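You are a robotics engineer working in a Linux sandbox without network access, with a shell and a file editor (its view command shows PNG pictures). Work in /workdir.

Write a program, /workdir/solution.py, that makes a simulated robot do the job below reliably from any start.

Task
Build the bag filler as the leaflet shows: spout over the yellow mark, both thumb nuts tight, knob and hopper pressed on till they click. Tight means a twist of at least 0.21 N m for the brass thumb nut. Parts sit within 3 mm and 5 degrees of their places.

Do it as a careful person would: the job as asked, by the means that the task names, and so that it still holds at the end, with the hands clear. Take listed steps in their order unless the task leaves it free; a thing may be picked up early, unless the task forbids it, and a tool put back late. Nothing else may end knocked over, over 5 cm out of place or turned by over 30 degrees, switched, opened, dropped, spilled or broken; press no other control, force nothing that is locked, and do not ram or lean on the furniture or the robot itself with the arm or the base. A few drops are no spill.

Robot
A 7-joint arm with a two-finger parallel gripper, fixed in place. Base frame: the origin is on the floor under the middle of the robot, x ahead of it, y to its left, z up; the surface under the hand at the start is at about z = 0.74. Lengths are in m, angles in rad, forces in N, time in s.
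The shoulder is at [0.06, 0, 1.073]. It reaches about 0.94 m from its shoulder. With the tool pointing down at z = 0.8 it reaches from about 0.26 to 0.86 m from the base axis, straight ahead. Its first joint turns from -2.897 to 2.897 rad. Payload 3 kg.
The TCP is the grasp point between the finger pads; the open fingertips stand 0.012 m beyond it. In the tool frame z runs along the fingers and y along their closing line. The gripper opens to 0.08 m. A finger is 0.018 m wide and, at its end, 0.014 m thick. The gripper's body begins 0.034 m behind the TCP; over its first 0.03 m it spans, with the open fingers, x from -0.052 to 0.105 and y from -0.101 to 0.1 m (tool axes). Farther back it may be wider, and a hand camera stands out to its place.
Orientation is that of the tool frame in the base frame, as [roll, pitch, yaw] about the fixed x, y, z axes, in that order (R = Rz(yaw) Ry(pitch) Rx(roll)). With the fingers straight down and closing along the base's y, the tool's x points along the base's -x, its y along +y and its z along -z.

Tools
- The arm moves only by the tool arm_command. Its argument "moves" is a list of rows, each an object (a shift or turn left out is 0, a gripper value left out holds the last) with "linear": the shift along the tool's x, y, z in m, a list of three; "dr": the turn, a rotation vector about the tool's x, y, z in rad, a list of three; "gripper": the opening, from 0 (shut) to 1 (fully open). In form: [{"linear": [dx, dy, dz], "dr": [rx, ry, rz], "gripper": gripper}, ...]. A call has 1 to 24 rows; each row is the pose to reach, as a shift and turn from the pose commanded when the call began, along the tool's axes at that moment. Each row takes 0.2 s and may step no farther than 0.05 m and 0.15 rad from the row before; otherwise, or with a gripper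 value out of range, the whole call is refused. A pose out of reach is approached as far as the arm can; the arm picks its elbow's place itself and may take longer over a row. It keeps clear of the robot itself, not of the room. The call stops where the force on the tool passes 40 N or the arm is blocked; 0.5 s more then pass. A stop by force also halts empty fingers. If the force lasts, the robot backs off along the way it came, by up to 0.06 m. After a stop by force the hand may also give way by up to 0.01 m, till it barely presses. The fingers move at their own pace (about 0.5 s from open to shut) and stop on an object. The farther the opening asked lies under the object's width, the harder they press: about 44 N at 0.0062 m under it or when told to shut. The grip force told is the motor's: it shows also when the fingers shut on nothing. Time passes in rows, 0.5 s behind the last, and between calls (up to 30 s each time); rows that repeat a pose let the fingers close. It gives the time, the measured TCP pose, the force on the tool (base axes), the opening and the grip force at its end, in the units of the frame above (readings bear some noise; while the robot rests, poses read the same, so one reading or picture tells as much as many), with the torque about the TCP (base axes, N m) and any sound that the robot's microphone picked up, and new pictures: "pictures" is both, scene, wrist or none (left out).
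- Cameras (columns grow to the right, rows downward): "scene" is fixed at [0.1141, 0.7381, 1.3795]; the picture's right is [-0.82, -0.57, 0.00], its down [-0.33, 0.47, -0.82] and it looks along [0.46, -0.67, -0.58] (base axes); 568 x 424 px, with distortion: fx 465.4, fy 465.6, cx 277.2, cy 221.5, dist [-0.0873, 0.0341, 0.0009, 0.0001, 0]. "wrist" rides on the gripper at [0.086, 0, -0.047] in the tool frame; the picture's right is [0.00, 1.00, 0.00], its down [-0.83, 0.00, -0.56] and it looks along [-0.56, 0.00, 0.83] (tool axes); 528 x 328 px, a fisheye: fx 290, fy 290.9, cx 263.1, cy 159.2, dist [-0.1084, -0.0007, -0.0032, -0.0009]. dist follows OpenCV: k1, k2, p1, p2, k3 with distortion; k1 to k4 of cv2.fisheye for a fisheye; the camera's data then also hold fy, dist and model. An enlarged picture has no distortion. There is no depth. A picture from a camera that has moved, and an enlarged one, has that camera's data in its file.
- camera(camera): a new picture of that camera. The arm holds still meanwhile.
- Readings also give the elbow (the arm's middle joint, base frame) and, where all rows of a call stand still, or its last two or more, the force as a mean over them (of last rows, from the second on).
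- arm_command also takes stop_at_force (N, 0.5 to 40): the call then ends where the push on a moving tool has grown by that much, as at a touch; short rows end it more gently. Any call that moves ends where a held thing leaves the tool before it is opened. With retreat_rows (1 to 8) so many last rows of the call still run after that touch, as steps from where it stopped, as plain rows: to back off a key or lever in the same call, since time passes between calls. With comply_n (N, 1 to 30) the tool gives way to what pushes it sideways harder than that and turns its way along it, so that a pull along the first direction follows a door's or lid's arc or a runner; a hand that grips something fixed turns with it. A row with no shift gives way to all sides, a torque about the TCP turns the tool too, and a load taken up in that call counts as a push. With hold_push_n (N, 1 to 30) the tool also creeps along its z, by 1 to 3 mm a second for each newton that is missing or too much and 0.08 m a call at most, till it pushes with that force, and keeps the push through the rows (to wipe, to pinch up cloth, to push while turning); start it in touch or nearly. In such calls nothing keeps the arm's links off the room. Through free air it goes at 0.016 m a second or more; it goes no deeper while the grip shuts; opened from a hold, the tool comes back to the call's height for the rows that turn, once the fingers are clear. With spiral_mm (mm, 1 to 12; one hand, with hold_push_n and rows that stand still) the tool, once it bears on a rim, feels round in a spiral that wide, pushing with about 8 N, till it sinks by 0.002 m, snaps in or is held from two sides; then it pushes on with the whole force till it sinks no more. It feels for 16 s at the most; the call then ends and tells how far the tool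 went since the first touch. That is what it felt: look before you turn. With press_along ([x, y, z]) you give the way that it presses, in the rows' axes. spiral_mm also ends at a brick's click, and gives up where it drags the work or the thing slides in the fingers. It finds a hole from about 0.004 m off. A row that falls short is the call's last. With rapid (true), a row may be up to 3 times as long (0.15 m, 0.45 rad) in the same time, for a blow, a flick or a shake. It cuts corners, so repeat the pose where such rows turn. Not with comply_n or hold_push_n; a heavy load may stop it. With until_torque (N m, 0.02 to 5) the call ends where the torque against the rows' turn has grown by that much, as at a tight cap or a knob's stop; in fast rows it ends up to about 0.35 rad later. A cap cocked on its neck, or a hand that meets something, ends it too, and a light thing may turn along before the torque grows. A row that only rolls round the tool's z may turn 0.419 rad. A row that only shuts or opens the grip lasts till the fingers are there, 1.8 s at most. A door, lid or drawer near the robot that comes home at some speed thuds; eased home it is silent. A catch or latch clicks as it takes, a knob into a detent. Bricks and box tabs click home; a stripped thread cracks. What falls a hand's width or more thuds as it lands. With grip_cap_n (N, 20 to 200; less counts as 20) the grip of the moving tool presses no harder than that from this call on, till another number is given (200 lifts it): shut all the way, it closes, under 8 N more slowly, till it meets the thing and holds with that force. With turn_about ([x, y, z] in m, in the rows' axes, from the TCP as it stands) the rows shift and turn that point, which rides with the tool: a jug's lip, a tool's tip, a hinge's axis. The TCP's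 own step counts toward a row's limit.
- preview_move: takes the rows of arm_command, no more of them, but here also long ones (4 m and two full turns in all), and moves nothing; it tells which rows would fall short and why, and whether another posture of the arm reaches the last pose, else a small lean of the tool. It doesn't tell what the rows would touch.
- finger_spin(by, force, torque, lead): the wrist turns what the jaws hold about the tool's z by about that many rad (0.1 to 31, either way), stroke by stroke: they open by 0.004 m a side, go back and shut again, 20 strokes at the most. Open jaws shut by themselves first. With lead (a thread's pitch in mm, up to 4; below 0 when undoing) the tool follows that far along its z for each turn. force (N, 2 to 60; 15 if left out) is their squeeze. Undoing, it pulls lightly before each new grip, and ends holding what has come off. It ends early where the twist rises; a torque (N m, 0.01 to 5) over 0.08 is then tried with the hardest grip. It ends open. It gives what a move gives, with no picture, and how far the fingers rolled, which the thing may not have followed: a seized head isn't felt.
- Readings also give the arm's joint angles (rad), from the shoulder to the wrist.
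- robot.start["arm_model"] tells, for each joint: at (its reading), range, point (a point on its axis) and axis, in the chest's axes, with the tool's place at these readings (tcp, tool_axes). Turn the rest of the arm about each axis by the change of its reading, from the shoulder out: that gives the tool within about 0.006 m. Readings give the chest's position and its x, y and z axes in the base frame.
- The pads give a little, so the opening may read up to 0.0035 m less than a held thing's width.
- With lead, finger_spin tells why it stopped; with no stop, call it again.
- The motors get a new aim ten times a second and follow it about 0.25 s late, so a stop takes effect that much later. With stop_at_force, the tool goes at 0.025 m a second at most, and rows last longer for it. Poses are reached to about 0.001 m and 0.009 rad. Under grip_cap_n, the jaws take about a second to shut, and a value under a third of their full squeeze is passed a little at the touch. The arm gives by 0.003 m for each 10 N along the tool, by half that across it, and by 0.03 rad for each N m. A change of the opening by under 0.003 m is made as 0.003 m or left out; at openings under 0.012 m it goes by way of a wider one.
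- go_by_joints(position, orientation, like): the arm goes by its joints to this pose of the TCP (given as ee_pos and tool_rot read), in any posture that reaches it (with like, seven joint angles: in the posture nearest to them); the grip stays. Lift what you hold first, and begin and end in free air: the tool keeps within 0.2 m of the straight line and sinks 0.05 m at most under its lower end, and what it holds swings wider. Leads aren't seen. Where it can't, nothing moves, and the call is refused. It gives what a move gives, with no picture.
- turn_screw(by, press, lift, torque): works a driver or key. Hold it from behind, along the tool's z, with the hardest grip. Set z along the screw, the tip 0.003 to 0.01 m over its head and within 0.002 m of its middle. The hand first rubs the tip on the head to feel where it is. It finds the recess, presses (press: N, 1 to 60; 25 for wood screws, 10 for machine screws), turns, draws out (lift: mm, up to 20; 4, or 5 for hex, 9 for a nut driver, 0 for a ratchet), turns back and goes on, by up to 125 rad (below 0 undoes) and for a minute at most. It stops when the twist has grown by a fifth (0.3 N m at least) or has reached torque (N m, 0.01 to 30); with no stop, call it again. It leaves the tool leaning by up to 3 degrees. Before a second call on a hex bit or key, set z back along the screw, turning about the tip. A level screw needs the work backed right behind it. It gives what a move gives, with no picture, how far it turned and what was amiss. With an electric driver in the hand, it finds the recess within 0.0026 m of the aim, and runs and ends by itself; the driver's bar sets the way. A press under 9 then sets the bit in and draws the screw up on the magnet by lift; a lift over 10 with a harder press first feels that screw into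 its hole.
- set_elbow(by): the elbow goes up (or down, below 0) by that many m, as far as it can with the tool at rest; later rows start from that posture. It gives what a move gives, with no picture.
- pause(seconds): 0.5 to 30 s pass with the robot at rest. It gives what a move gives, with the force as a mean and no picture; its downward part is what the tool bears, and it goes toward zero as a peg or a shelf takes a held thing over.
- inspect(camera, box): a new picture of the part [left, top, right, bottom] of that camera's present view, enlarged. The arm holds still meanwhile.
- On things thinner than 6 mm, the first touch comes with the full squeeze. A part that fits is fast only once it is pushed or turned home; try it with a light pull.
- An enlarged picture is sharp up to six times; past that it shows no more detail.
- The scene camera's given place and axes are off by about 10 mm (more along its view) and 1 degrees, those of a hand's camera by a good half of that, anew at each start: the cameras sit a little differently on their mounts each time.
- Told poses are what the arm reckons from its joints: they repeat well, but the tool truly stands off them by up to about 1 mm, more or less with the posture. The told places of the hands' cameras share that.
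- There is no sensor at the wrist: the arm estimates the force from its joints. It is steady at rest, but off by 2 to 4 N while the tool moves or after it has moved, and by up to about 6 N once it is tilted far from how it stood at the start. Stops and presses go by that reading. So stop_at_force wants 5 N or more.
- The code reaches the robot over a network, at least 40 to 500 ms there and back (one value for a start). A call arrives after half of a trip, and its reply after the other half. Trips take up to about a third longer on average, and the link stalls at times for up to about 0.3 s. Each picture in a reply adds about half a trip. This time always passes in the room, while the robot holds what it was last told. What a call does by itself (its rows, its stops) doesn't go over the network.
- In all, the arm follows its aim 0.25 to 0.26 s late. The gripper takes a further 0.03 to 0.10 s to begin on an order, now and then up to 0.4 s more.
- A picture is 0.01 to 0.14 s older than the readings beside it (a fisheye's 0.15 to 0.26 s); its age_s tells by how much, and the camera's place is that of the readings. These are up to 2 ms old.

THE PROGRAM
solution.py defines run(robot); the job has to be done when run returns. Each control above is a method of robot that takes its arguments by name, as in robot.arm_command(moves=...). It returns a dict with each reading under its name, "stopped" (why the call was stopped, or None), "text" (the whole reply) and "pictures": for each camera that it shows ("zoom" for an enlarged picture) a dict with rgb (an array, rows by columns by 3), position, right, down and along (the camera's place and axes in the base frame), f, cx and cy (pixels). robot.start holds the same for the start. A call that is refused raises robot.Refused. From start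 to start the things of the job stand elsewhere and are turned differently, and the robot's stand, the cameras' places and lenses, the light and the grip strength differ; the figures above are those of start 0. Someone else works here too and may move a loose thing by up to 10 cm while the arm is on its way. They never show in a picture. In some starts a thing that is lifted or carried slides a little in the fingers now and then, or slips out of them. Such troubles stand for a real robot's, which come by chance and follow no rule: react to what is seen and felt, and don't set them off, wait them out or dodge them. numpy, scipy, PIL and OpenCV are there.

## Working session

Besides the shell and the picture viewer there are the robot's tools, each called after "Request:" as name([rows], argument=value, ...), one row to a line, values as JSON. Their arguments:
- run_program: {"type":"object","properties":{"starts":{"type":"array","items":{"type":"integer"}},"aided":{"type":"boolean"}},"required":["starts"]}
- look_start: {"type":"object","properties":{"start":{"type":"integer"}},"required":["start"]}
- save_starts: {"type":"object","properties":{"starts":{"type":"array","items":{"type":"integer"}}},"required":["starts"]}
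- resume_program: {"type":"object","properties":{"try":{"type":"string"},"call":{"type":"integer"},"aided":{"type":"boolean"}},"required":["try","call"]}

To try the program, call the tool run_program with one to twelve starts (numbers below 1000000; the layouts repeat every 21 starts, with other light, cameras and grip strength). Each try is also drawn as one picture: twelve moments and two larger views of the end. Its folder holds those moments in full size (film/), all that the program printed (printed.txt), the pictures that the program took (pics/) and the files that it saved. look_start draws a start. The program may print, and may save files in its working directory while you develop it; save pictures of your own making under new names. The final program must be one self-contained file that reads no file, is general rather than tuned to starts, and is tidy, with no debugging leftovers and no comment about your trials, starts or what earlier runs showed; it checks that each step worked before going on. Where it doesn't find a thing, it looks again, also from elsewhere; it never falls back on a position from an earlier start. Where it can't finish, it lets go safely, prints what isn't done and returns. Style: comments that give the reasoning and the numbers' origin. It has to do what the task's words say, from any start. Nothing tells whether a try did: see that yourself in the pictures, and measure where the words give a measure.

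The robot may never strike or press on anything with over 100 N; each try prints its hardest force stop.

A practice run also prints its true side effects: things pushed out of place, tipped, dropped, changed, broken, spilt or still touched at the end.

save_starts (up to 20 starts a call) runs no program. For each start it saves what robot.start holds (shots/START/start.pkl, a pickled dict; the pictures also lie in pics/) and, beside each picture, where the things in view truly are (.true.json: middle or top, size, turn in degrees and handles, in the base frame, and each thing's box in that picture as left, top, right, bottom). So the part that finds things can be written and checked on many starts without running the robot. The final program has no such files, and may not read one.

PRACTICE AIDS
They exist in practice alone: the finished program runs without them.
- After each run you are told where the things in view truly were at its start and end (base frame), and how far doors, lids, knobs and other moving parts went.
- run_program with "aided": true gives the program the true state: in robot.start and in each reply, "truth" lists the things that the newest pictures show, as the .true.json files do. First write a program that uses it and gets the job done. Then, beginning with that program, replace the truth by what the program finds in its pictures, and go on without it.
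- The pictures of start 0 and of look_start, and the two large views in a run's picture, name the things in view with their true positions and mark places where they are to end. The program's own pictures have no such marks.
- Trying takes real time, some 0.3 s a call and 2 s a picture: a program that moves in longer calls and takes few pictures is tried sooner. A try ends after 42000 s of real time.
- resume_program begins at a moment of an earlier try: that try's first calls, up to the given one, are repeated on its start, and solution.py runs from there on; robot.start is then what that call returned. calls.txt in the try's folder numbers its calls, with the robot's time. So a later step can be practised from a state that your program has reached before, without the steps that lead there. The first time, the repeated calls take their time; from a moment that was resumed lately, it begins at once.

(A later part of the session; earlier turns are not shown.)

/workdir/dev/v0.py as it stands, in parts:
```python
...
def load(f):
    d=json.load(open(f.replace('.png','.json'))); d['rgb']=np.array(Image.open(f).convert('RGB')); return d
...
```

View /workdir/pics/m.png

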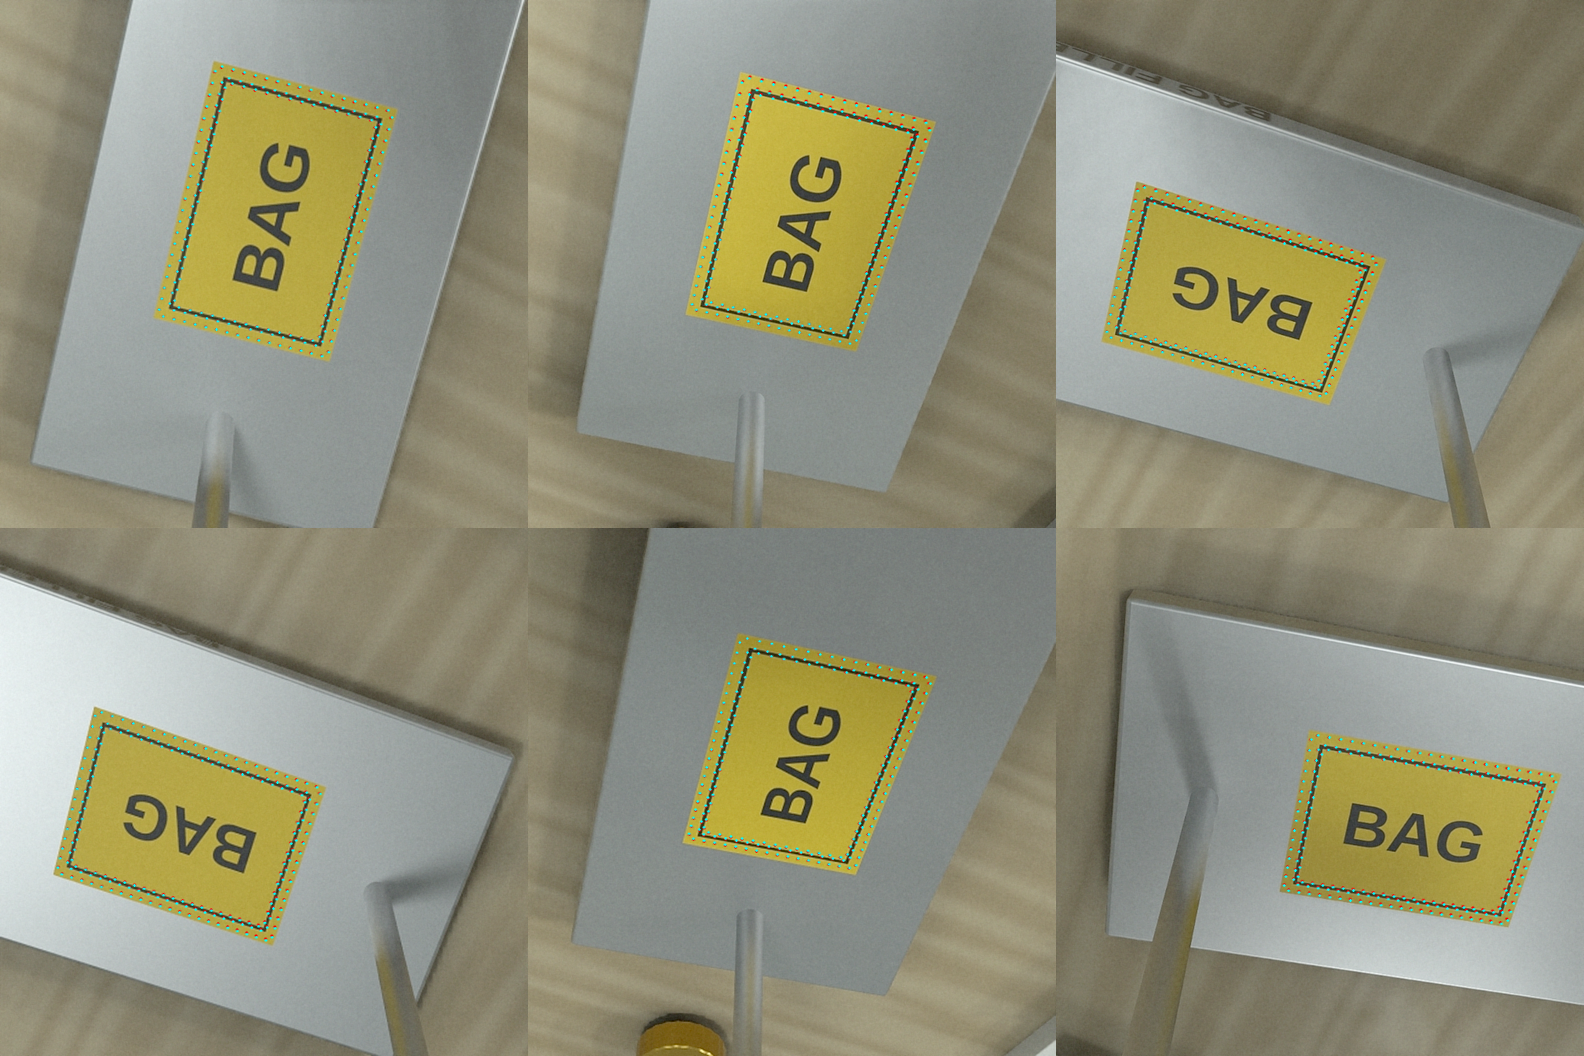

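```bash
cd /workdir && cat src/00_head.py src/10_shapes.py && cat build.py
```

```text
"""Builds the bag filler in the order of its leaflet.

The hand camera is first calibrated on the frame of the yellow mark. A survey from above gives
the rough places of the parts and a height map of all that the hand has to keep clear of. Each
part is then measured from near by, picked, measured again in the fingers, set on with a force
guard, and looked at in its place before the next one is fetched.

Frames: poses are 4x4 matrices. A part's origin is the middle of its underside, z up. The base's
x runs through its rods, with the mark on the -x side; the leaflet looks at it from -y.
Lengths are in m unless a name or comment says mm.
"""
import itertools

import cv2
import numpy as np
from scipy import ndimage
from scipy.optimize import least_squares
from scipy.spatial.transform import Rotation

MM = 0.001
TABLE = 0.74


# ---------------------------------------------------------------------------------------------
# Poses
# ---------------------------------------------------------------------------------------------

def pose(position=(0, 0, 0), rotation=np.eye(3)):
    matrix = np.eye(4)
    matrix[:3, :3] = rotation
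    matrix[:3, 3] = position
    return matrix


def shift(x=0.0, y=0.0, z=0.0):
    return pose((x, y, z))


def turn(x=0.0, y=0.0, z=0.0):
    """A turn by this rotation vector."""
    return pose(rotation=Rotation.from_rotvec([x, y, z]).as_matrix())


def nudge(six):
    """Shift and rotation vector as a pose; also takes a stack of them."""
    six = np.asarray(six, float)
    matrix = np.zeros(six.shape[:-1] + (4, 4))
    matrix[..., :3, :3] = Rotation.from_rotvec(six[..., 3:]).as_matrix()
    matrix[..., :3, 3] = six[..., :3]
    matrix[..., 3, 3] = 1
    return matrix


def as_six(matrix):
    return np.r_[matrix[:3, 3], Rotation.from_matrix(matrix[:3, :3]).as_rotvec()]


inv = np.linalg.inv


def carry(matrix, points):
    """Points of a frame, told in the frame that its pose is given in."""
    return np.asarray(points) @ matrix[:3, :3].T + matrix[:3, 3]


def lifted(matrix, height):
    return shift(z=height) @ matrix


def level(x, y, z, yaw=0.0):
    return shift(x, y, z) @ turn(z=yaw)


def yaw_of(matrix):
    """Heading of the frame's x, read off its y so that a pitch does not matter."""
    return np.arctan2(-matrix[0, 1], matrix[1, 1])


def wrap(angle):
    return (angle + np.pi) % (2 * np.pi) - np.pi


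def unit(vectors):
    return vectors / (np.linalg.norm(vectors, axis=-1, keepdims=True) + 1e-12)


def apart(a, b):
    """Level distance between two poses."""
    return np.linalg.norm(a[:2, 3] - b[:2, 3])


def hand_pose(position, yaw, pitch=0.0):
    """Fingers down, the camera behind them as seen along yaw; pitch > 0 lifts the camera."""
    return level(*position, yaw) @ turn(y=pitch) @ turn(y=np.pi)


# ---------------------------------------------------------------------------------------------
# Shapes. All sizes are in mm, measured on enlarged pictures of the parts.
# Each piece tells its edges (points and their directions) as seen from an eye, and its inside.
# ---------------------------------------------------------------------------------------------

def circle(radius, z, centre):
    angles = np.linspace(0, 2 * np.pi, int(np.clip(radius / MM * 3, 32, 90)), endpoint=False)
    c, s = np.cos(angles), np.sin(angles)
    return np.c_[radius * c, radius * s, z + 0 * c] + centre, np.c_[-s, c, 0 * c]


def segment(a, b):
    count = int(np.clip(np.linalg.norm(b - a) / (3 * MM), 2, 40))
    share = (np.arange(count)[:, None] + 0.5) / count
    return a + share * (b - a), np.tile(unit(b - a), (count, 1))


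class Turned:
    """A body of revolution: its outline as (radius, height), and the circles that show as edges."""

    def __init__(self, outline, circles, at=(0, 0)):
        self.outline = np.array(outline, float).reshape(-1, 2) * MM
        self.centre = np.array([*at, 0.0]) * MM
        self.circles = [circle(r * MM, z * MM, self.centre) for r, z in circles]

    def edges(self, eye):
        found = list(self.circles)
        eye = eye - self.centre
        for a, b in zip(self.outline[:-1], self.outline[1:]):
            if b[1] - a[1] < MM:
                continue
            # The silhouette lies where the surface normal is square to the line of sight.
            outward, upward = unit(np.array([b[1] - a[1], a[0] - b[0]]))
            cosine = (outward * a[0] + upward * (a[1] - eye[2])) / (outward * np.hypot(*eye[:2]) + 1e-9)
            if abs(cosine) < 1:
                for side in (-1, 1):
                    angle = np.arctan2(eye[1], eye[0]) + side * np.arccos(cosine)
                    ends = [np.array([r * np.cos(angle), r * np.sin(angle), z]) + self.centre for r, z in (a, b)]
                    found.append(segment(*ends))
        return found

    def holds(self, points, margin):
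        if not len(self.outline):
            return np.zeros(points.shape[:-1], bool)
        points = points - self.centre
        radii, heights = self.outline.T
        z = points[..., 2]
        return ((np.hypot(points[..., 0], points[..., 1]) < np.interp(z, heights, radii) + margin)
                & (z > heights[0] - margin) & (z < heights[-1] + margin))

    def bounds(self):
        if not len(self.outline):
            return None
        radius = self.outline[:, 0].max()
        return (self.centre + [-radius, -radius, self.outline[0, 1]],
                self.centre + [radius, radius, self.outline[-1, 1]])


class Block:
    """A box, or with no height a printed rectangle. Only its level edges are sharp enough to use."""

    def __init__(self, x, y, z, underside=True):
        self.low, self.high = np.array([x, y, z], float).T * MM
        self.lines = []
        for height in {self.high[2], self.low[2] if underside else self.high[2]}:
            corners = np.array([[x[i] * MM, y[j] * MM, height] for i, j in ((0, 0), (1, 0), (1, 1), (0, 1))])
            self.lines += [segment(corners[k - 1], corners[k]) for k in range(4)]

    def edges(self, eye):
        return self.lines

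    def holds(self, points, margin):
        return np.all((points > self.low - margin) & (points < self.high + margin), axis=-1)

    def bounds(self):
        return self.low, self.high


def hole(radius, z, x=0):
    return Turned([], [(radius, z)], (x, 0))


class Shape:
    def __init__(self, *pieces):
        self.pieces = pieces
        bounds = np.array([b for b in (piece.bounds() for piece in pieces) if b is not None])
        self.low, self.high = bounds[:, 0].min(0), bounds[:, 1].max(0)
        self.height = self.high[2]
        self.middle = (self.low + self.high) / 2
        self.corners = np.array(list(itertools.product(*zip(self.low, self.high))))

    def holds(self, points, margin=0.0):
        return np.any([piece.holds(points, margin) for piece in self.pieces], axis=0)

    def hides(self, points, eye):
        """Which points lie behind the shape; the margin lets grazing lines of sight pass."""
        steps = np.r_[0.8, 1.4, 2:20:1.5, 20:200:3] * MM
        rays = points[:, None] + unit(eye - points)[:, None] * steps[:, None]
        return self.holds(rays, -0.25 * MM).any(1)

    def edges(self, eye):
        points, directions = map(np.vstack, zip(*(e for piece in self.pieces for e in piece.edges(eye))))
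        seen = ~self.hides(points, eye)
        return points[seen], directions[seen]

    def cloud(self, step):
        """Points that fill the shape, for the clearance checks."""
        axes = [np.linspace(a, b, int((b - a) / step) + 2) for a, b in zip(self.low, self.high)]
        grid = np.stack(np.meshgrid(*axes), -1).reshape(-1, 3)
        return grid[self.holds(grid, step / 4)]


ROD_X = 100 * MM
MARK_X = -40 * MM          # the mark and the spout's hole
PIN = (25.5 * MM, -43 * MM)
BASE_TOP = 12 * MM
ROD_TOP = 174 * MM
MARK_ON_BASE = shift(MARK_X, 0, BASE_TOP)
THREAD_PITCH = 1.25        # mm, M8


def mark_lines(x, z):
    """The two sides of the mark's black line, and the mark's own edge."""
    return [Block((x - a, x + a), (-b, b), (z, z)) for a, b in ((30.5, 20.5), (31.6, 21.6), (34, 24))]


def rod(x):
    return Turned([(4, 12), (4, 171.5), (3, 174)], [(3, 174)], (x, 0))


def sleeve(height):
    return Shape(Turned([(10, 0), (10, height)], [(10, 0), (9.9, height), (4.55, height)]))


SHAPES = {
    "mark": Shape(*mark_lines(0, 0)),
    "base": Shape(Block((-125, 125), (-50, 50), (0, 12)), rod(-100), rod(100), *mark_lines(-40, 12)),
    "long sleeve": sleeve(95),
    "short sleeve": sleeve(27),
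    "bed": Shape(Block((-118, 118), (-28, 28), (0, 10)),
                 Block((-84, 84), (23, 28), (9, 16), False), Block((-84, 84), (-28, -23), (9, 16), False),
                 hole(4.75, 10, -100), hole(4.75, 10, 100), hole(21.2, 10, -40)),
    "spout": Shape(Turned([(15.5, 0), (17.3, 35.5), (20.5, 39.5)], [(20.5, 39.5), (16.4, 39.5)])),
    "slide": Shape(Block((-69, 69), (-22, 22), (0, 26)), Block((12.5, 38.5), (-56, -21), (10, 20), False),
                   hole(16, 26, -20), Turned([(4, 20), (4, 32)], [(3.3, 32)], (25.5, -43))),
    "top plate": Shape(Block((-118, 118), (-26, 26), (0, 10)),
                       hole(4.75, 10, -100), hole(4.75, 10, 100), hole(19, 8.3)),
    "nut": Shape(Turned([(9, 0), (9, 3.9), (15, 4), (15, 16)], [(9, 0), (15, 4), (14.9, 16), (4.3, 16)])),
    "knob": Shape(Turned([(9, 0), (9, 7), (12.3, 15), (13.4, 21), (12.4, 26.5), (7.5, 30.5), (0, 31.7)],
                         [(9, 0)])),
    "hopper": Shape(Turned([(18.7, 0), (18.7, 7.9), (24, 8), (24, 23), (45, 52), (45, 78)],
                           [(18.7, 0), (24, 8), (45, 78), (42, 78)])),
    "lid": Shape(Turned([(41, 0), (41, 4.9), (47, 5), (47, 9.9), (8, 10), (8, 19.9), (12, 20), (12, 32)],
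                        [(47, 5), (46.6, 10), (12, 20), (11.5, 32)])),
}

import glob,sys
files=sorted(glob.glob('/workdir/src/*.py'))
def source(): return '\n'.join(open(f).read().rstrip('\n')+'\n' for f in files)
if __name__=='__main__':
    s=source()
    for extra in sys.argv[1:]: s+='\n\n'+open(extra).read()
    open('/workdir/solution.py','w').write(s); compile(s,'solution.py','exec')
```

```bash
cd /workdir && cat src/20_vision.py && cat dev/lib.py dev/t_cal.py dev/t_cal2.py && cat solution.py && ls dev runs
```

```text
# ---------------------------------------------------------------------------------------------
# Pictures, and fitting a shape to their edges
# ---------------------------------------------------------------------------------------------

class View:
    """A picture with its lens and the pose of its camera (x right, y down, z along)."""

    DIRECTIONS = 12   # edge directions told apart by the coarse search

    def __init__(self, picture):
        self.rgb = np.asarray(picture["rgb"], np.float32)
        self.size = np.array(self.rgb.shape[1::-1])
        self.focal = np.array([picture["f"], picture.get("fy", picture["f"])])
        self.centre = np.array([picture["cx"], picture["cy"]])
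        self.model = picture.get("model")
        self.dist = np.asarray(picture.get("dist", ()), float)
        axes = np.column_stack([picture["right"], picture["down"], picture["along"]])
        self.told = pose(picture["position"], Rotation.from_matrix(axes).as_matrix())
        self.pose = self.told
        self.usable = np.ones(self.rgb.shape[:2], np.uint8)   # 0 where the hand is in the way
        self._slopes = self._planes = None

    def pixels(self, local):
        """Where points given in the camera's frame show."""
        flat = local[..., :2] / np.maximum(local[..., 2:], 1e-4)
        if self.model == "fisheye":
            radius = np.linalg.norm(flat, axis=-1, keepdims=True) + 1e-9
            angle = np.arctan(radius)
            flat = flat / radius * angle * np.polyval([*self.dist[::-1], 1], np.minimum(angle, 1.3) ** 2)
        elif self.model:
            square = np.minimum((flat ** 2).sum(-1, keepdims=True), 1.0)
            flat = flat * (1 + self.dist[0] * square + self.dist[1] * square ** 2)
        return flat * self.focal + self.centre

    def project(self, points):
        return self.pixels(carry(inv(self.pose), points))

    def shows(self, pixels, border=3):
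        inside = np.all((pixels >= border) & (pixels <= self.size - 1 - border), axis=-1)
        column, row = np.moveaxis(np.clip(pixels, 0, self.size - 1).astype(int), -1, 0)
        return inside & (self.usable[row, column] > 0)

    def cover(self, local):
        """Marks the outline of these points (camera's frame) as hidden."""
        outline = cv2.convexHull(np.clip(self.pixels(local), -4000, 4000).astype(np.int32))
        cv2.fillConvexPoly(self.usable, outline, 0)

    def slopes(self):
        """Gradients of lightness and of two colour differences, as shares of the local lightness.

        Colour counts extra: bare metal mirrors the wood's lightness, and shadows have no colour.
        """
        if self._slopes is None:
            red, green, blue = np.moveaxis(self.rgb, -1, 0)
            light = (red + green + blue) / 3
            local = cv2.GaussianBlur(light, (0, 0), 8) + 20
            layers = [cv2.GaussianBlur(layer, (0, 0), blur)
                      for layer, blur in ((light, 1.0), (red - green, 1.4), (green - blue, 1.4))]
            self._slopes = [np.dstack([cv2.Sobel(layer, cv2.CV_32F, *axis) / (8 * local) for layer in layers])
                            for axis in ((1, 0), (0, 1))]
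        return self._slopes

    def planes(self):
        """For each direction, how surely (0 to 1) an edge with that normal runs through each pixel."""
        if self._planes is None:
            gx, gy = self.slopes()
            total = (gx * gx + gy * gy).sum(-1) + 1e-12
            strength = np.sqrt(total)
            sure = strength / (strength + FAINT_EDGE) * (strength > FAINT_EDGE / 3) * self.usable
            self._planes = []
            for angle in np.arange(self.DIRECTIONS) * np.pi / self.DIRECTIONS:
                share = ((gx * np.cos(angle) + gy * np.sin(angle)) ** 2).sum(-1) / total
                self._planes.append((sure * share ** 4).astype(np.float32))
        return self._planes


FAINT_EDGE = 0.02   # change of lightness per pixel at a faint edge; wood grain stays under half of it


def sample(image, pixels):
    pixels = np.asarray(pixels, np.float32)
    grid = pixels if pixels.ndim == 3 else pixels[None]
    values = cv2.remap(image, grid[..., 0], grid[..., 1], cv2.INTER_LINEAR, borderMode=cv2.BORDER_REPLICATE)
    return values if pixels.ndim == 3 else values[0]


def outline(view, shape, place, others=()):
    """The shape's edge points that the view sees, and the edges' normals in the picture."""
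    points, directions = shape.edges((inv(place) @ view.pose)[:3, 3])
    pixels = view.project(carry(place, points))
    along = unit(view.project(carry(place, points + directions * 1e-4)) - pixels)
    seen = view.shows(pixels)
    for other, other_place in others:
        seen &= ~other.hides(carry(inv(other_place) @ place, points), (inv(other_place) @ view.pose)[:3, 3])
    return points[seen], np.c_[-along[:, 1], along[:, 0]][seen]


def search(views, shape, guess, spread, others=()):
    """The pose within +-spread (shifts and turns in the shape's own axes) that meets most edges.

    The range is halved again and again; cells are rated on edges widened by the cell's size in
    pixels, so the right cell never rates low, and only the best few hundred are kept.
    """
    tracks = []
    for view in views:
        points, normals = outline(view, shape, guess, others)
        if len(points):
            every = len(points) // 120 + 1
            bins = np.rint(np.arctan2(normals[:, 1], normals[:, 0]) / np.pi * View.DIRECTIONS).astype(int)
            tracks.append((view, points[::every], bins[::every] % View.DIRECTIONS))
    if not tracks:
        return guess

    def pixels(view, points, cells):
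        local = inv(view.pose) @ guess @ nudge(cells)
        return view.pixels(points @ local[:, :3, :3].transpose(0, 2, 1) + local[:, None, :3, 3])

    probes = np.vstack([np.zeros(6), np.eye(6) * 1e-4])
    gain = np.max([np.abs(p[1:] - p[0]).max(2).mean(1) / 1e-4 for p in (pixels(v, q, probes) for v, q, _ in tracks)], 0)

    def rate(cells, slack):
        total = np.zeros(len(cells))
        for view, points, bins in tracks:
            kernel = np.ones((2 * int(slack) + 1,) * 2, np.uint8)
            planes = np.array([cv2.dilate(plane, kernel) for plane in view.planes()])
            at = np.clip(np.rint(pixels(view, points, cells)), 0, view.size - 1).astype(int)
            total += planes[bins, at[..., 1], at[..., 0]].sum(1)
        return total

    cells, half = np.zeros((1, 6)), np.array(spread, float)
    while (half * gain).max() > 0.8:
        if len(cells) >= 3000:
            cells = cells[np.argsort(-rate(cells, np.linalg.norm(half * gain) + 0.5))[:400]]
        axis = np.argmax(half * gain)
        half[axis] /= 2
        step = np.eye(6)[axis] * half[axis]
        cells = np.vstack([cells - step, cells + step])
    return guess @ nudge(cells[np.argmax(rate(cells, 1))])


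def nearest_edges(view, pixels, normals, reach):
    """Offset along each normal to the strongest near edge, and how sure that edge is (0 to 1)."""
    offsets = np.arange(-reach - 0.5, reach + 0.51, 0.5)
    line = pixels[:, None] + offsets[:, None] * normals[:, None]
    along = np.c_[normals[:, 1], -normals[:, 0]][:, None]
    gx, gy = (sum(sample(g, line + side * along) for side in (-1.5, 0, 1.5)) / 3 for g in view.slopes())
    strength = np.linalg.norm(gx * normals[:, None, :1] + gy * normals[:, None, 1:], axis=-1)
    whole = np.sqrt((gx * gx + gy * gy).sum(-1))
    before, here, after = strength[:, :-2], strength[:, 1:-1], strength[:, 2:]
    peaks = here * (here >= before) * (here > after) * (here > 0.85 * whole[:, 1:-1])
    best = np.argmax(peaks * np.exp(-(offsets[1:-1] / reach) ** 2), axis=1)
    rows = np.arange(len(best))
    a, b, c = before[rows, best], here[rows, best], after[rows, best]
    fine = np.clip((a - c) / (2 * np.minimum(a - 2 * b + c, -1e-9)), -0.5, 0.5)
    return offsets[1:-1][best] + 0.5 * fine, np.clip(peaks[rows, best] / FAINT_EDGE * 2 - 0.6, 0, 1)


def refine(views, shape, start, guess, sigma, others=()):
    """Least-squares fit to the nearest edges, held to the guess within sigma.

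    Returns the pose and its support: the share of the shape's visible edges that were found.
    """
    sigma = np.maximum(np.array(sigma, float), 1e-7)
    state = as_six(inv(guess) @ start)
    support = 0.0
    for reach in (5, 4, 3, 2.5, 2):
        place = guess @ nudge(state)
        probes = guess @ nudge(state + np.vstack([np.zeros(6), np.eye(6) * 1e-5]))
        slopes, errors, sure = [], [], []
        for view in views:
            points, normals = outline(view, shape, place, others)
            if len(points):
                pixels = np.array([view.project(carry(probe, points)) for probe in probes])
                offset, found = nearest_edges(view, pixels[0], normals, reach)
                slopes.append(((pixels[1:] - pixels[0]) * normals).sum(-1).T / 1e-5)
                errors.append(offset)
                sure.append(found)
        if sum(map(len, errors)) < 12:
            return place, 0.0
        slopes, errors, sure = np.vstack(slopes), np.concatenate(errors), np.concatenate(sure)
        step = np.zeros(6)
        for _ in range(4):
            # Neighbouring edge points err alike, so each counts as if it were 2 pixels uncertain.
            weight = sure / (1 + ((errors - slopes @ step) / (0.4 * reach)) ** 2) / 2 ** 2
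            step = np.linalg.solve(slopes.T * weight @ slopes + np.diag(sigma ** -2.0),
                                   slopes.T * weight @ errors - state / sigma ** 2)
        state = state + step
        support = float(np.mean(sure * (np.abs(errors - slopes @ step) < 1.6)))
    return guess @ nudge(state), support


def fit(views, shape, guess, spread, sigma=None, others=()):
    start = search(views, shape, guess, spread, others)
    return refine(views, shape, start, guess, spread if sigma is None else sigma, others)


def spans(x=0.0, y=0.0, z=0.0, roll=0.0, pitch=0.0, yaw=0.0):
    """Ranges for a fit, from mm and degrees."""
    return np.r_[np.array([x, y, z]) * MM, np.radians([roll, pitch, yaw])]


def calibrate(views, base):
    """The true camera pose relative to the told one, and the base's pose, from views of the mark.

    The mark is first fitted in each view alone. Its corners then tie the views together.
    """
    mark = SHAPES["mark"]
    corners = mark.corners[::2]
    sightings = []
    for view in views:
        guess = base @ MARK_ON_BASE
        start = search([view], mark, guess, spans(25, 25, 10, yaw=5))
        found, support = refine([view], mark, start, start, spans(10, 10, 10, 3, 3, 3))
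        if support > 0.6:
            sightings.append((view, view.project(carry(found, corners))))
    if len(sightings) < 0.7 * len(views):
        return None

    def solution(x):
        return nudge(x[:6]), base @ level(x[6], x[7], 0, x[8])

    def errors(x):
        mount, place = solution(x)
        # Told poses scatter by about 0.2 mm, so errors are taken in that unit at the mark.
        misses = []
        for view, seen in sightings:
            local = carry(inv(view.told @ mount) @ place @ MARK_ON_BASE, corners)
            misses.append((view.pixels(local) - seen) * local[:, 2:] / view.focal / (0.2 * MM))
        return np.r_[np.ravel(misses), x[:3] / (5 * MM), x[3:6] / 0.015]

    result = least_squares(errors, np.zeros(9), loss="soft_l1", f_scale=2, x_scale=0.01)
    return (*solution(result.x), float(np.sqrt(np.median(result.fun ** 2))) * 0.2 * MM)

import sys,pickle,json,glob,time
sys.path.insert(0,'/workdir')
import build
for _f in build.files: exec(compile(open(_f).read(),_f,'exec'))
from PIL import Image
np.set_printoptions(linewidth=200,suppress=True,precision=4)
STARTS=[0,3,4,5,8,10,12,13,14,15,17,18]
NAMES={'brass thumb nut':'nut','filler base':'base','green hopper lid':'lid','green portion slide':'slide','grey top plate':'top plate','hopper':'hopper','long sleeve':'long sleeve','short sleeve':'short sleeve','red slide knob':'knob','steel spout':'spout','white slide bed':'bed'}
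def thing_pose(t):
    k=NAMES[t['name']]; T=level(*t['centre'][:2],t['foot_top_z'][0],np.radians(t['yaw']))
    if k=='slide': T=T@shift(0,0.017,0)
    return T
def truth(s):
    th={}
    for c in('scene','wrist'):
        for t in json.load(open(f'/workdir/shots/{s}/pics/000_{c}.true.json'))['things']: th[(t['name'],tuple(t['centre']))]=t
    return [(NAMES[t['name']],thing_pose(t),t['tilt']) for t in th.values() if t['name'] in NAMES]
def data(s): return pickle.load(open(f'/workdir/runs/007_start{s}/log.pkl','rb'))
def loadpic(f):
    d=json.load(open(f.replace('.png','.json'))); d['rgb']=np.array(Image.open(f).convert('RGB')); return d
def draw(view,shape,place,others=(),im=None,col=(0,255,255)):
    if im is None: im=(255*(view.rgb/255)**.7).astype(np.uint8).copy(); im[view.usable==0]=im[view.usable==0]//2+[60,0,0]
    p,n=outline(view,shape,place,others)
    if len(p):
        for u in view.project(carry(place,p)): cv2.circle(im,(int(u[0]*16),int(u[1]*16)),12,col,-1,cv2.LINE_AA,4)
    return im
def sheet(ims,out='/workdir/pics/m.png',cols=3,scale=1):
    h=max(i.shape[0] for i in ims);w=max(i.shape[1] for i in ims);M=np.zeros((h*((len(ims)+cols-1)//cols),w*cols,3),np.uint8)
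    for k,i in enumerate(ims): M[k//cols*h:k//cols*h+i.shape[0],k%cols*w:k%cols*w+i.shape[1]]=i if i.ndim==3 else i[...,None]
    if scale!=1: M=cv2.resize(M,None,fx=scale,fy=scale,interpolation=cv2.INTER_AREA)
    Image.fromarray(M).save(out)
from lib import *
out={}
for s in STARTS:
    d=data(s); B=[T for k,T,_ in truth(s) if k=='base'][0]
    vs=[View(l['zoom']) for l in d['log'] if l['tag']=='cal']
    t=time.time(); r=calibrate(vs,B)
    if r is None: print(s,'fail'); continue
    m,b,e=r; out[s]=(m,b)
    sup=[]
    for v in vs:
        v.pose=v.told@m; f,su=refine([v],SHAPES['mark'],b@MARK_ON_BASE,b@MARK_ON_BASE,spans(1,1,0,0,0,.5)); sup.append(np.linalg.norm((inv(b@MARK_ON_BASE)@f)[:2,3])*1e3)
    print(s,np.round(as_six(m)*1e3,1),'base',np.round((b-B)[:2,3]*1e3,1),round(np.degrees(wrap(yaw_of(b)-yaw_of(B))),2),'rms',round(e*1e3,2),np.round(sup,1),'L err',np.round((d['L']-(B@MARK_ON_BASE)[:3,3])[:2]*1e3),round(time.time()-t,1))
pickle.dump(out,open('cal.pkl','wb'))
from lib import *
cal=pickle.load(open('cal.pkl','rb'))
def axes(model,q):
    T=np.eye(4); out=[]
    for a,p,q0,qq in zip(model['axis'],model['point'],model['at'],q):
        a=unit(np.array(a)); p=np.array(p)+[0,0,1.073]
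        out.append((T[:3,:3]@a,carry(T,p)))
        T=T@shift(*p)@turn(*(a*(qq-q0)))@shift(*-p)
    return out
mark=SHAPES['mark']; C=mark.corners[::2]
for s in cal:
    d=data(s); m,b=cal[s]; model=pickle.load(open(f'../shots/{s}/start.pkl','rb'))['arm_model']
    S=[]
    for l in d['log']:
        if l['tag']!='cal': continue
        v=View(l['zoom']); v.pose=v.told@m; g=b@MARK_ON_BASE
        f,su=fit([v],mark,g,spans(3,3,0),spans(5,5,5,2,2,2))
        if su>.6: S.append((v,v.project(carry(f,C)),axes(model,l['move']['joint angles'])))
    row=[]
    for sq in (1e-7,.002):
        def err(x):
            M=m@nudge(x[:6]); B=b@level(x[6],x[7],0,x[8]); o=[]
            for v,u,ax in S:
                T=np.eye(4)
                for (a,p),dq in zip(ax,x[9:]): T=T@shift(*p)@turn(*(a*dq))@shift(*-p)
                loc=carry(inv(T@v.told@M)@B@MARK_ON_BASE,C); o.append((v.pixels(loc)-u)*loc[:,2:]/v.focal/.0002)
            return np.r_[np.ravel(o),x[:3]/.005,x[3:6]/.015,x[9:]/sq]
        r=least_squares(err,np.zeros(16),x_scale='jac'); row.append(round(float(np.std(r.fun[:len(S)*8])*.2),3))
    print(s,len(S),row,np.round(r.x*1e3,1))
d=data(3); print(d['L']); sheet([l['zoom']['rgb'] for l in d['log'] if l['tag']=='cal'],cols=6,scale=.4)
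import numpy as np, cv2, pickle
from scipy.spatial.transform import Rotation as Ro
def proj(p,P):
    d=np.array(P)-p['position']; v=np.array([d@p['right'],d@p['down'],d@p['along']])
    u,_=cv2.fisheye.projectPoints(v.reshape(1,1,3),np.zeros(3),np.zeros(3),np.array([[p['f'],0,p['cx']],[0,p['fy'],p['cy']],[0,0,1.]]),np.array(p['dist'],float))
    return u.ravel()
def down(yaw,tilt=0):
    return Ro.from_euler('z',yaw)*Ro.from_euler('y',tilt)*Ro.from_euler('xyz',[np.pi,0,np.pi])
class A:
    def __init__(s,robot):
        s.r=robot; s.last=robot.start
        s.p=np.array(robot.start['ee_pos']); s.R=Ro.from_euler('xyz',robot.start['tool_rot'])
    def go(s,p,R,**k):
        p=np.array(p,float)
        d=s.R.inv().apply(p-s.p); rv=(s.R.inv()*R).as_rotvec()
        n=int(max(2,np.ceil(np.linalg.norm(d)/.04),np.ceil(np.linalg.norm(rv)/.14)))
        if n>20:
            s.go((p+s.p)/2,s.R*Ro.from_rotvec(rv/2)); return s.go(p,R,**k)
        r=s.r.arm_command(moves=[dict(linear=list(d*min(i,n)/n),dr=list(rv*min(i,n)/n)) for i in range(1,n+4)],**k)
        s.p,s.R=p,R; s.last=r
        if np.linalg.norm(np.array(r['ee_pos'])-p)>.004: s.p=np.array(r['ee_pos']); s.R=Ro.from_euler('xyz',r['tool_rot']); print(r['text'].split('clock')[0])
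        return r
def run(robot):
    a=A(robot); log=[]
    p=robot.start['pictures']['scene']; im=cv2.GaussianBlur(p['rgb'].astype(np.float32),(0,0),.8)
    r,g,b=im.transpose(2,0,1); m=((g-b)/(g+10)>.6)&(g>.62*r)&(g<1.0*r)&(r>50)
    n,l,st,c=cv2.connectedComponentsWithStats(cv2.morphologyEx(m.astype(np.uint8),cv2.MORPH_CLOSE,np.ones((3,3))))
    i=1+np.argmax(st[1:,4]); u=cv2.undistortPoints(c[i].reshape(1,1,2),np.array([[p['f'],0,p['cx']],[0,p['fy'],p['cy']],[0,0,1.]]),np.array(p['dist'],float)).ravel()
    d=u[0]*p['right']+u[1]*p['down']+p['along']; L=p['position']+d*(.752-p['position'][2])/d[2]
    az=np.arctan2(L[1],L[0]-.06)
    def rec(tag,box):
        r=robot.camera(camera='wrist')
        w=r['pictures']['wrist']
        if callable(box): box=box(w)
        z=robot.inspect(camera='wrist',box=box)
        log.append(dict(tag=tag,move={k:v for k,v in a.last.items() if k!='pictures'},wrist=w,zoom=z['pictures']['zoom']))
    def lab(size):
        def f(w):
            u=proj(w,L); h=max(size/np.linalg.norm(L-w['position'])*290/2,30)
            return [int(max(u[0]-h,0)),int(max(u[1]-h,0)),int(min(u[0]+h,528)),int(min(u[1]+h,328))]
        return f
    a.go([a.p[0],a.p[1],1.08],down(0))
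    for k in range(-4,4):
        t=az+k*.3; a.go([.06+.38*np.cos(t),.38*np.sin(t),1.08],down(t,.1)); rec('in',[113,0,413,300])
    for k in range(3,-5,-1):
        t=az+k*.3; a.go([.06+.62*np.cos(t),.62*np.sin(t),1.08],down(t,.45)); rec('out',[113,0,413,300])
    for k,(yaw,tilt,h,back) in enumerate(((0,.3,.34,.0),(0,0,.2,.05),(-1.5,0,.2,.03),(-1.5,0,.4,.03),(0,-.25,.25,.15),(1.5,0,.2,.03),(1.5,0,.4,.03),(3,0,.2,0),(3,0,.36,0),(1.5,.3,.25,0),(0,0,.4,.1))):
        t=az+yaw; a.go(L+[-back*np.cos(t),-back*np.sin(t),h],down(t,tilt)); rec('cal',lab(.14))
    pickle.dump(dict(L=L,log=log),open('log.pkl','wb'))
dev:
cal.pkl
cal0.py
cal1.py
cal2.py
lib.py
m0.npy
meas.py
meas2.py
t3.py
t_cal.py
t_cal2.py
v0.py

runs:
002_start0
003_start0
004_start0
005_start0
006_start0
007_start0
007_start10
007_start12
007_start13
007_start14
007_start15
007_start17
007_start18
007_start3
007_start4
007_start5
007_start8
```

View /workdir/start0/pics/000_scene.png

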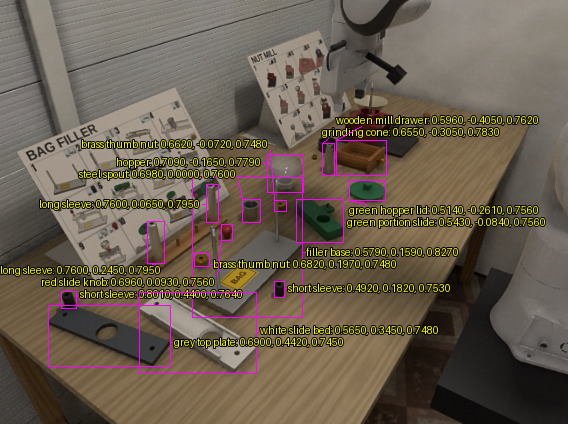

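```bash
cd /workdir && sed -i 's/((30.5, 20.5), (31.6, 21.6), (34, 24))/((30.5, 20.5), (31.6, 21.6), (35, 25))/; s/spans(25, 25, 10, yaw=5)/spans(25, 25, 16, yaw=5)/' src/*.py && cd dev && python3 t_cal.py && python3 t_cal2.py; python3 - <<'E'
import pickle
d=pickle.load(open('/workdir/shots/0/start.pkl','rb'))
print(d['arm_model']); print(d.keys())
E
```

```text
0 [  1.6   0.1  -3.2   3.4  11.1 -18.7] base [-0.3 -0.7] 0.32 rms 0.07 [0.5 0.2 0.1 0.  0.5 0.2 0.2 0.1 0.1 0.4 0.1] L err [-5.  8.] 5.1
3 [-3.3 -6.2  8.   6.7  6.3 -0.1] base [0.8 0.1] 0.32 rms 0.09 [0.2 0.3 0.2 0.  0.3 0.2 0.  0.1 0.  0.6 0.2] L err [24. -9.] 3.8
4 [ -1.8  -0.  -10.1  -5.9  -3.7   8.9] base [-0.6 -0.2] -0.19 rms 0.15 [0.3 0.3 0.1 0.2 0.6 0.1 0.4 0.5 0.3 0.4 0.2] L err [11. 17.] 3.5
5 [-1.9  0.4 -9.5 -2.3 -0.3 -4.5] base [-0.1 -1.2] -0.58 rms 0.07 [0.5 0.2 0.1 0.  0.6 0.2 0.1 0.1 0.  0.3 0.1] L err [  3. -36.] 4.1
8 [ 3.1  5.9 -4.8  2.2 -0.7  3.2] base [-0.1  0.2] 0.51 rms 0.1 [0.2 0.2 0.2 0.2 0.7 0.3 0.  0.1 0.1 0.4 0.2] L err [-24.  -9.] 3.5
10 [ 3.4 -2.8  4.7 -1.1  8.9  3.9] base [-0.7 -0.2] 0.06 rms 0.11 [0.8 0.1 0.2 0.1 0.9 0.3 0.1 0.2 0.1 0.6 0.2] L err [ -2. -17.] 3.5
12 [  0.5   0.4   8.9 -11.7  -0.1   0.6] base [-0.  -0.5] -0.08 rms 0.18 [0.3 0.4 0.3 0.1 0.9 0.3 0.3 0.3 0.  0.4 0.3] L err [13.  2.] 3.5
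13 [ 2.3 -3.2  1.7 -6.1 -7.  13.9] base [-0.4  0.2] -0.47 rms 0.1 [0.5 0.1 0.1 0.1 0.7 0.3 0.2 0.2 0.3 0.4 0.1] L err [  0. -19.] 4.9
14 [  1.5  -3.1  -2.4  -6.  -12.9   1.6] base [-0.4 -0.2] 0.27 rms 0.12 [0.4 0.2 0.2 0.1 0.5 0.2 0.2 0.2 0.2 0.7 0.1] L err [9. 8.] 4.6
15 [ 2.8 -5.1  8.7 -9.6  2.   9.4] base [ 0.6 -1.7] -0.35 rms 0.23 [0.4 0.3 0.6 0.3 0.6 0.4 0.4 0.3 0.3 0.8 0.5] L err [-10.  -7.] 4.9
17 [-4.6 -3.9 -8.4 -4.4 -1.6 -0.2] base [1.5 0.1] -0.16 rms 0.28 [1.1 0.4 0.6 0.1 1.3 0.4 0.3 0.3 0.6 0.3 0.5] L err [6. 5.] 4.9
18 [-1.  -2.8  6.7  8.5 -6.6  4.3] base [-0.4 -0.4] -0.45 rms 0.12 [0.6 0.2 0.  0.1 0.6 0.2 0.2 0.2 0.1 0.4 0.1] L err [  7. -24.] 3.8
0 11 [0.182, 0.059] [-0.2  0.8 -0.9  0.2  0.3 -0.1  0.4 -0.7  0.  -0.   1.1 -0.2  1.8  0.  -1.3  0. ]
3 11 [0.167, 0.134] [ 0.1  0.6 -0.7  0.3 -0.3  0.3  0.9  0.9 -2.1  0.  -0.  -1.4  2.2  0.  -0.4  0.2]
4 11 [0.233, 0.087] [-0.6  0.7 -0.6  0.6  1.7 -1.4 -0.2 -0.9  4.9  0.  -0.1  2.   2.6 -1.4 -1.3 -0.1]
5 11 [0.161, 0.085] [-0.1  0.6 -0.9 -0.1  0.2 -0.   0.6 -0.9 -0.4 -0.   1.  -0.6  1.5 -0.  -0.3 -0.1]
8 11 [0.179, 0.112] [-0.   0.5 -0.9 -0.1  0.1 -0.2  0.6 -1.4  0.2  0.  -0.  -0.2  2.1 -0.2  0.3 -0.1]
10 11 [0.288, 0.084] [ 0.   1.4 -1.9 -0.1 -0.6  1.2  1.4 -1.2 -3.6 -0.   2.9 -2.   2.2  0.4 -1.4  0.1]
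12 11 [0.262, 0.127] [ 0.4  0.6 -1.  -0.1 -1.3  1.4  0.8 -1.4 -3.4 -0.  -0.1 -1.   2.7  1.6 -0.2  0. ]
13 11 [0.224, 0.191] [ 0.   0.1 -0.3 -0.1 -0.4  0.4  0.3 -0.5 -1.4 -0.   0.9 -1.  -0.5 -0.2 -0.2  0.1]
14 11 [0.222, 0.16] [ 0.2  1.  -1.1  0.7 -1.   1.9  0.4 -0.6 -2.2 -0.   2.1  0.2  0.9  0.1 -0.9  0.1]
15 11 [0.331, 0.094] [-0.3  0.8 -0.7  0.5  0.3  1.3  0.   0.1  1.   0.   2.7  1.7  1.5 -0.7 -2.9  0.1]
17 11 [0.415, 0.181] [ 1.  -0.1 -1.7 -2.  -3.9  2.8 -1.9 -0.7 -6.2  0.   0.7 -2.3  1.7  2.1  0.3  0.1]
18 11 [0.208, 0.108] [-0.   0.7 -1.1 -0.   0.   0.2  0.4 -0.9 -0.7 -0.   1.4 -0.3  1.5  0.6 -0.8 -0.2]
[ 0.5678 -0.1881  0.752 ]
{'at': [0.12374, -0.22619, -0.35221, 2.38552, -0.0939, 0.97197, -0.16738], 'range': [[-2.86234, 2.86234], [-1.72788, 1.72788], [-2.86234, 2.86234], [0.10472, 3.03687], [-2.86234, 2.86234], [-0.57596, 3.12414], [-3.64774, 2.07694]], 'point': [[0.06, 0.0, 0.0], [0.06, 0.0, 0.0], [-0.0103, -0.0087, 0.308], [0.0681, -0.0277, 0.3253], [0.4251, -0.0957, 0.1763], [0.4251, -0.0957, 0.1763], [0.5117, -0.1104, 0.0692]], 'axis': [[0.0, 0.0, 1.0], [-0.1234, 0.9924, 0.0], [-0.2225, -0.0277, 0.9745], [0.2178, 0.9729, 0.0773], [0.8139, -0.1373, -0.5646], [0.1663, 0.9861, -0.0001], [-0.001, 0.0001, -1.0]], 'slides': [False, False, False, False, False, False, False], 'tcp': [0.5116, -0.1104, -0.0308], 'tool_axes': [[-1.0, -0.0002, 0.001], [-0.0002, 1.0, 0.0001], [-0.001, 0.0001, -1.0]]}
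dict_keys(['stopped', 'text', 'clock', 'ee_pos', 'tool_rot', 'force', 'ft_torque', 'width', 'gripper_force', 'joint angles', 'elbow', 'chest position', 'chest axes', 'pictures', 'arm_model'])
```

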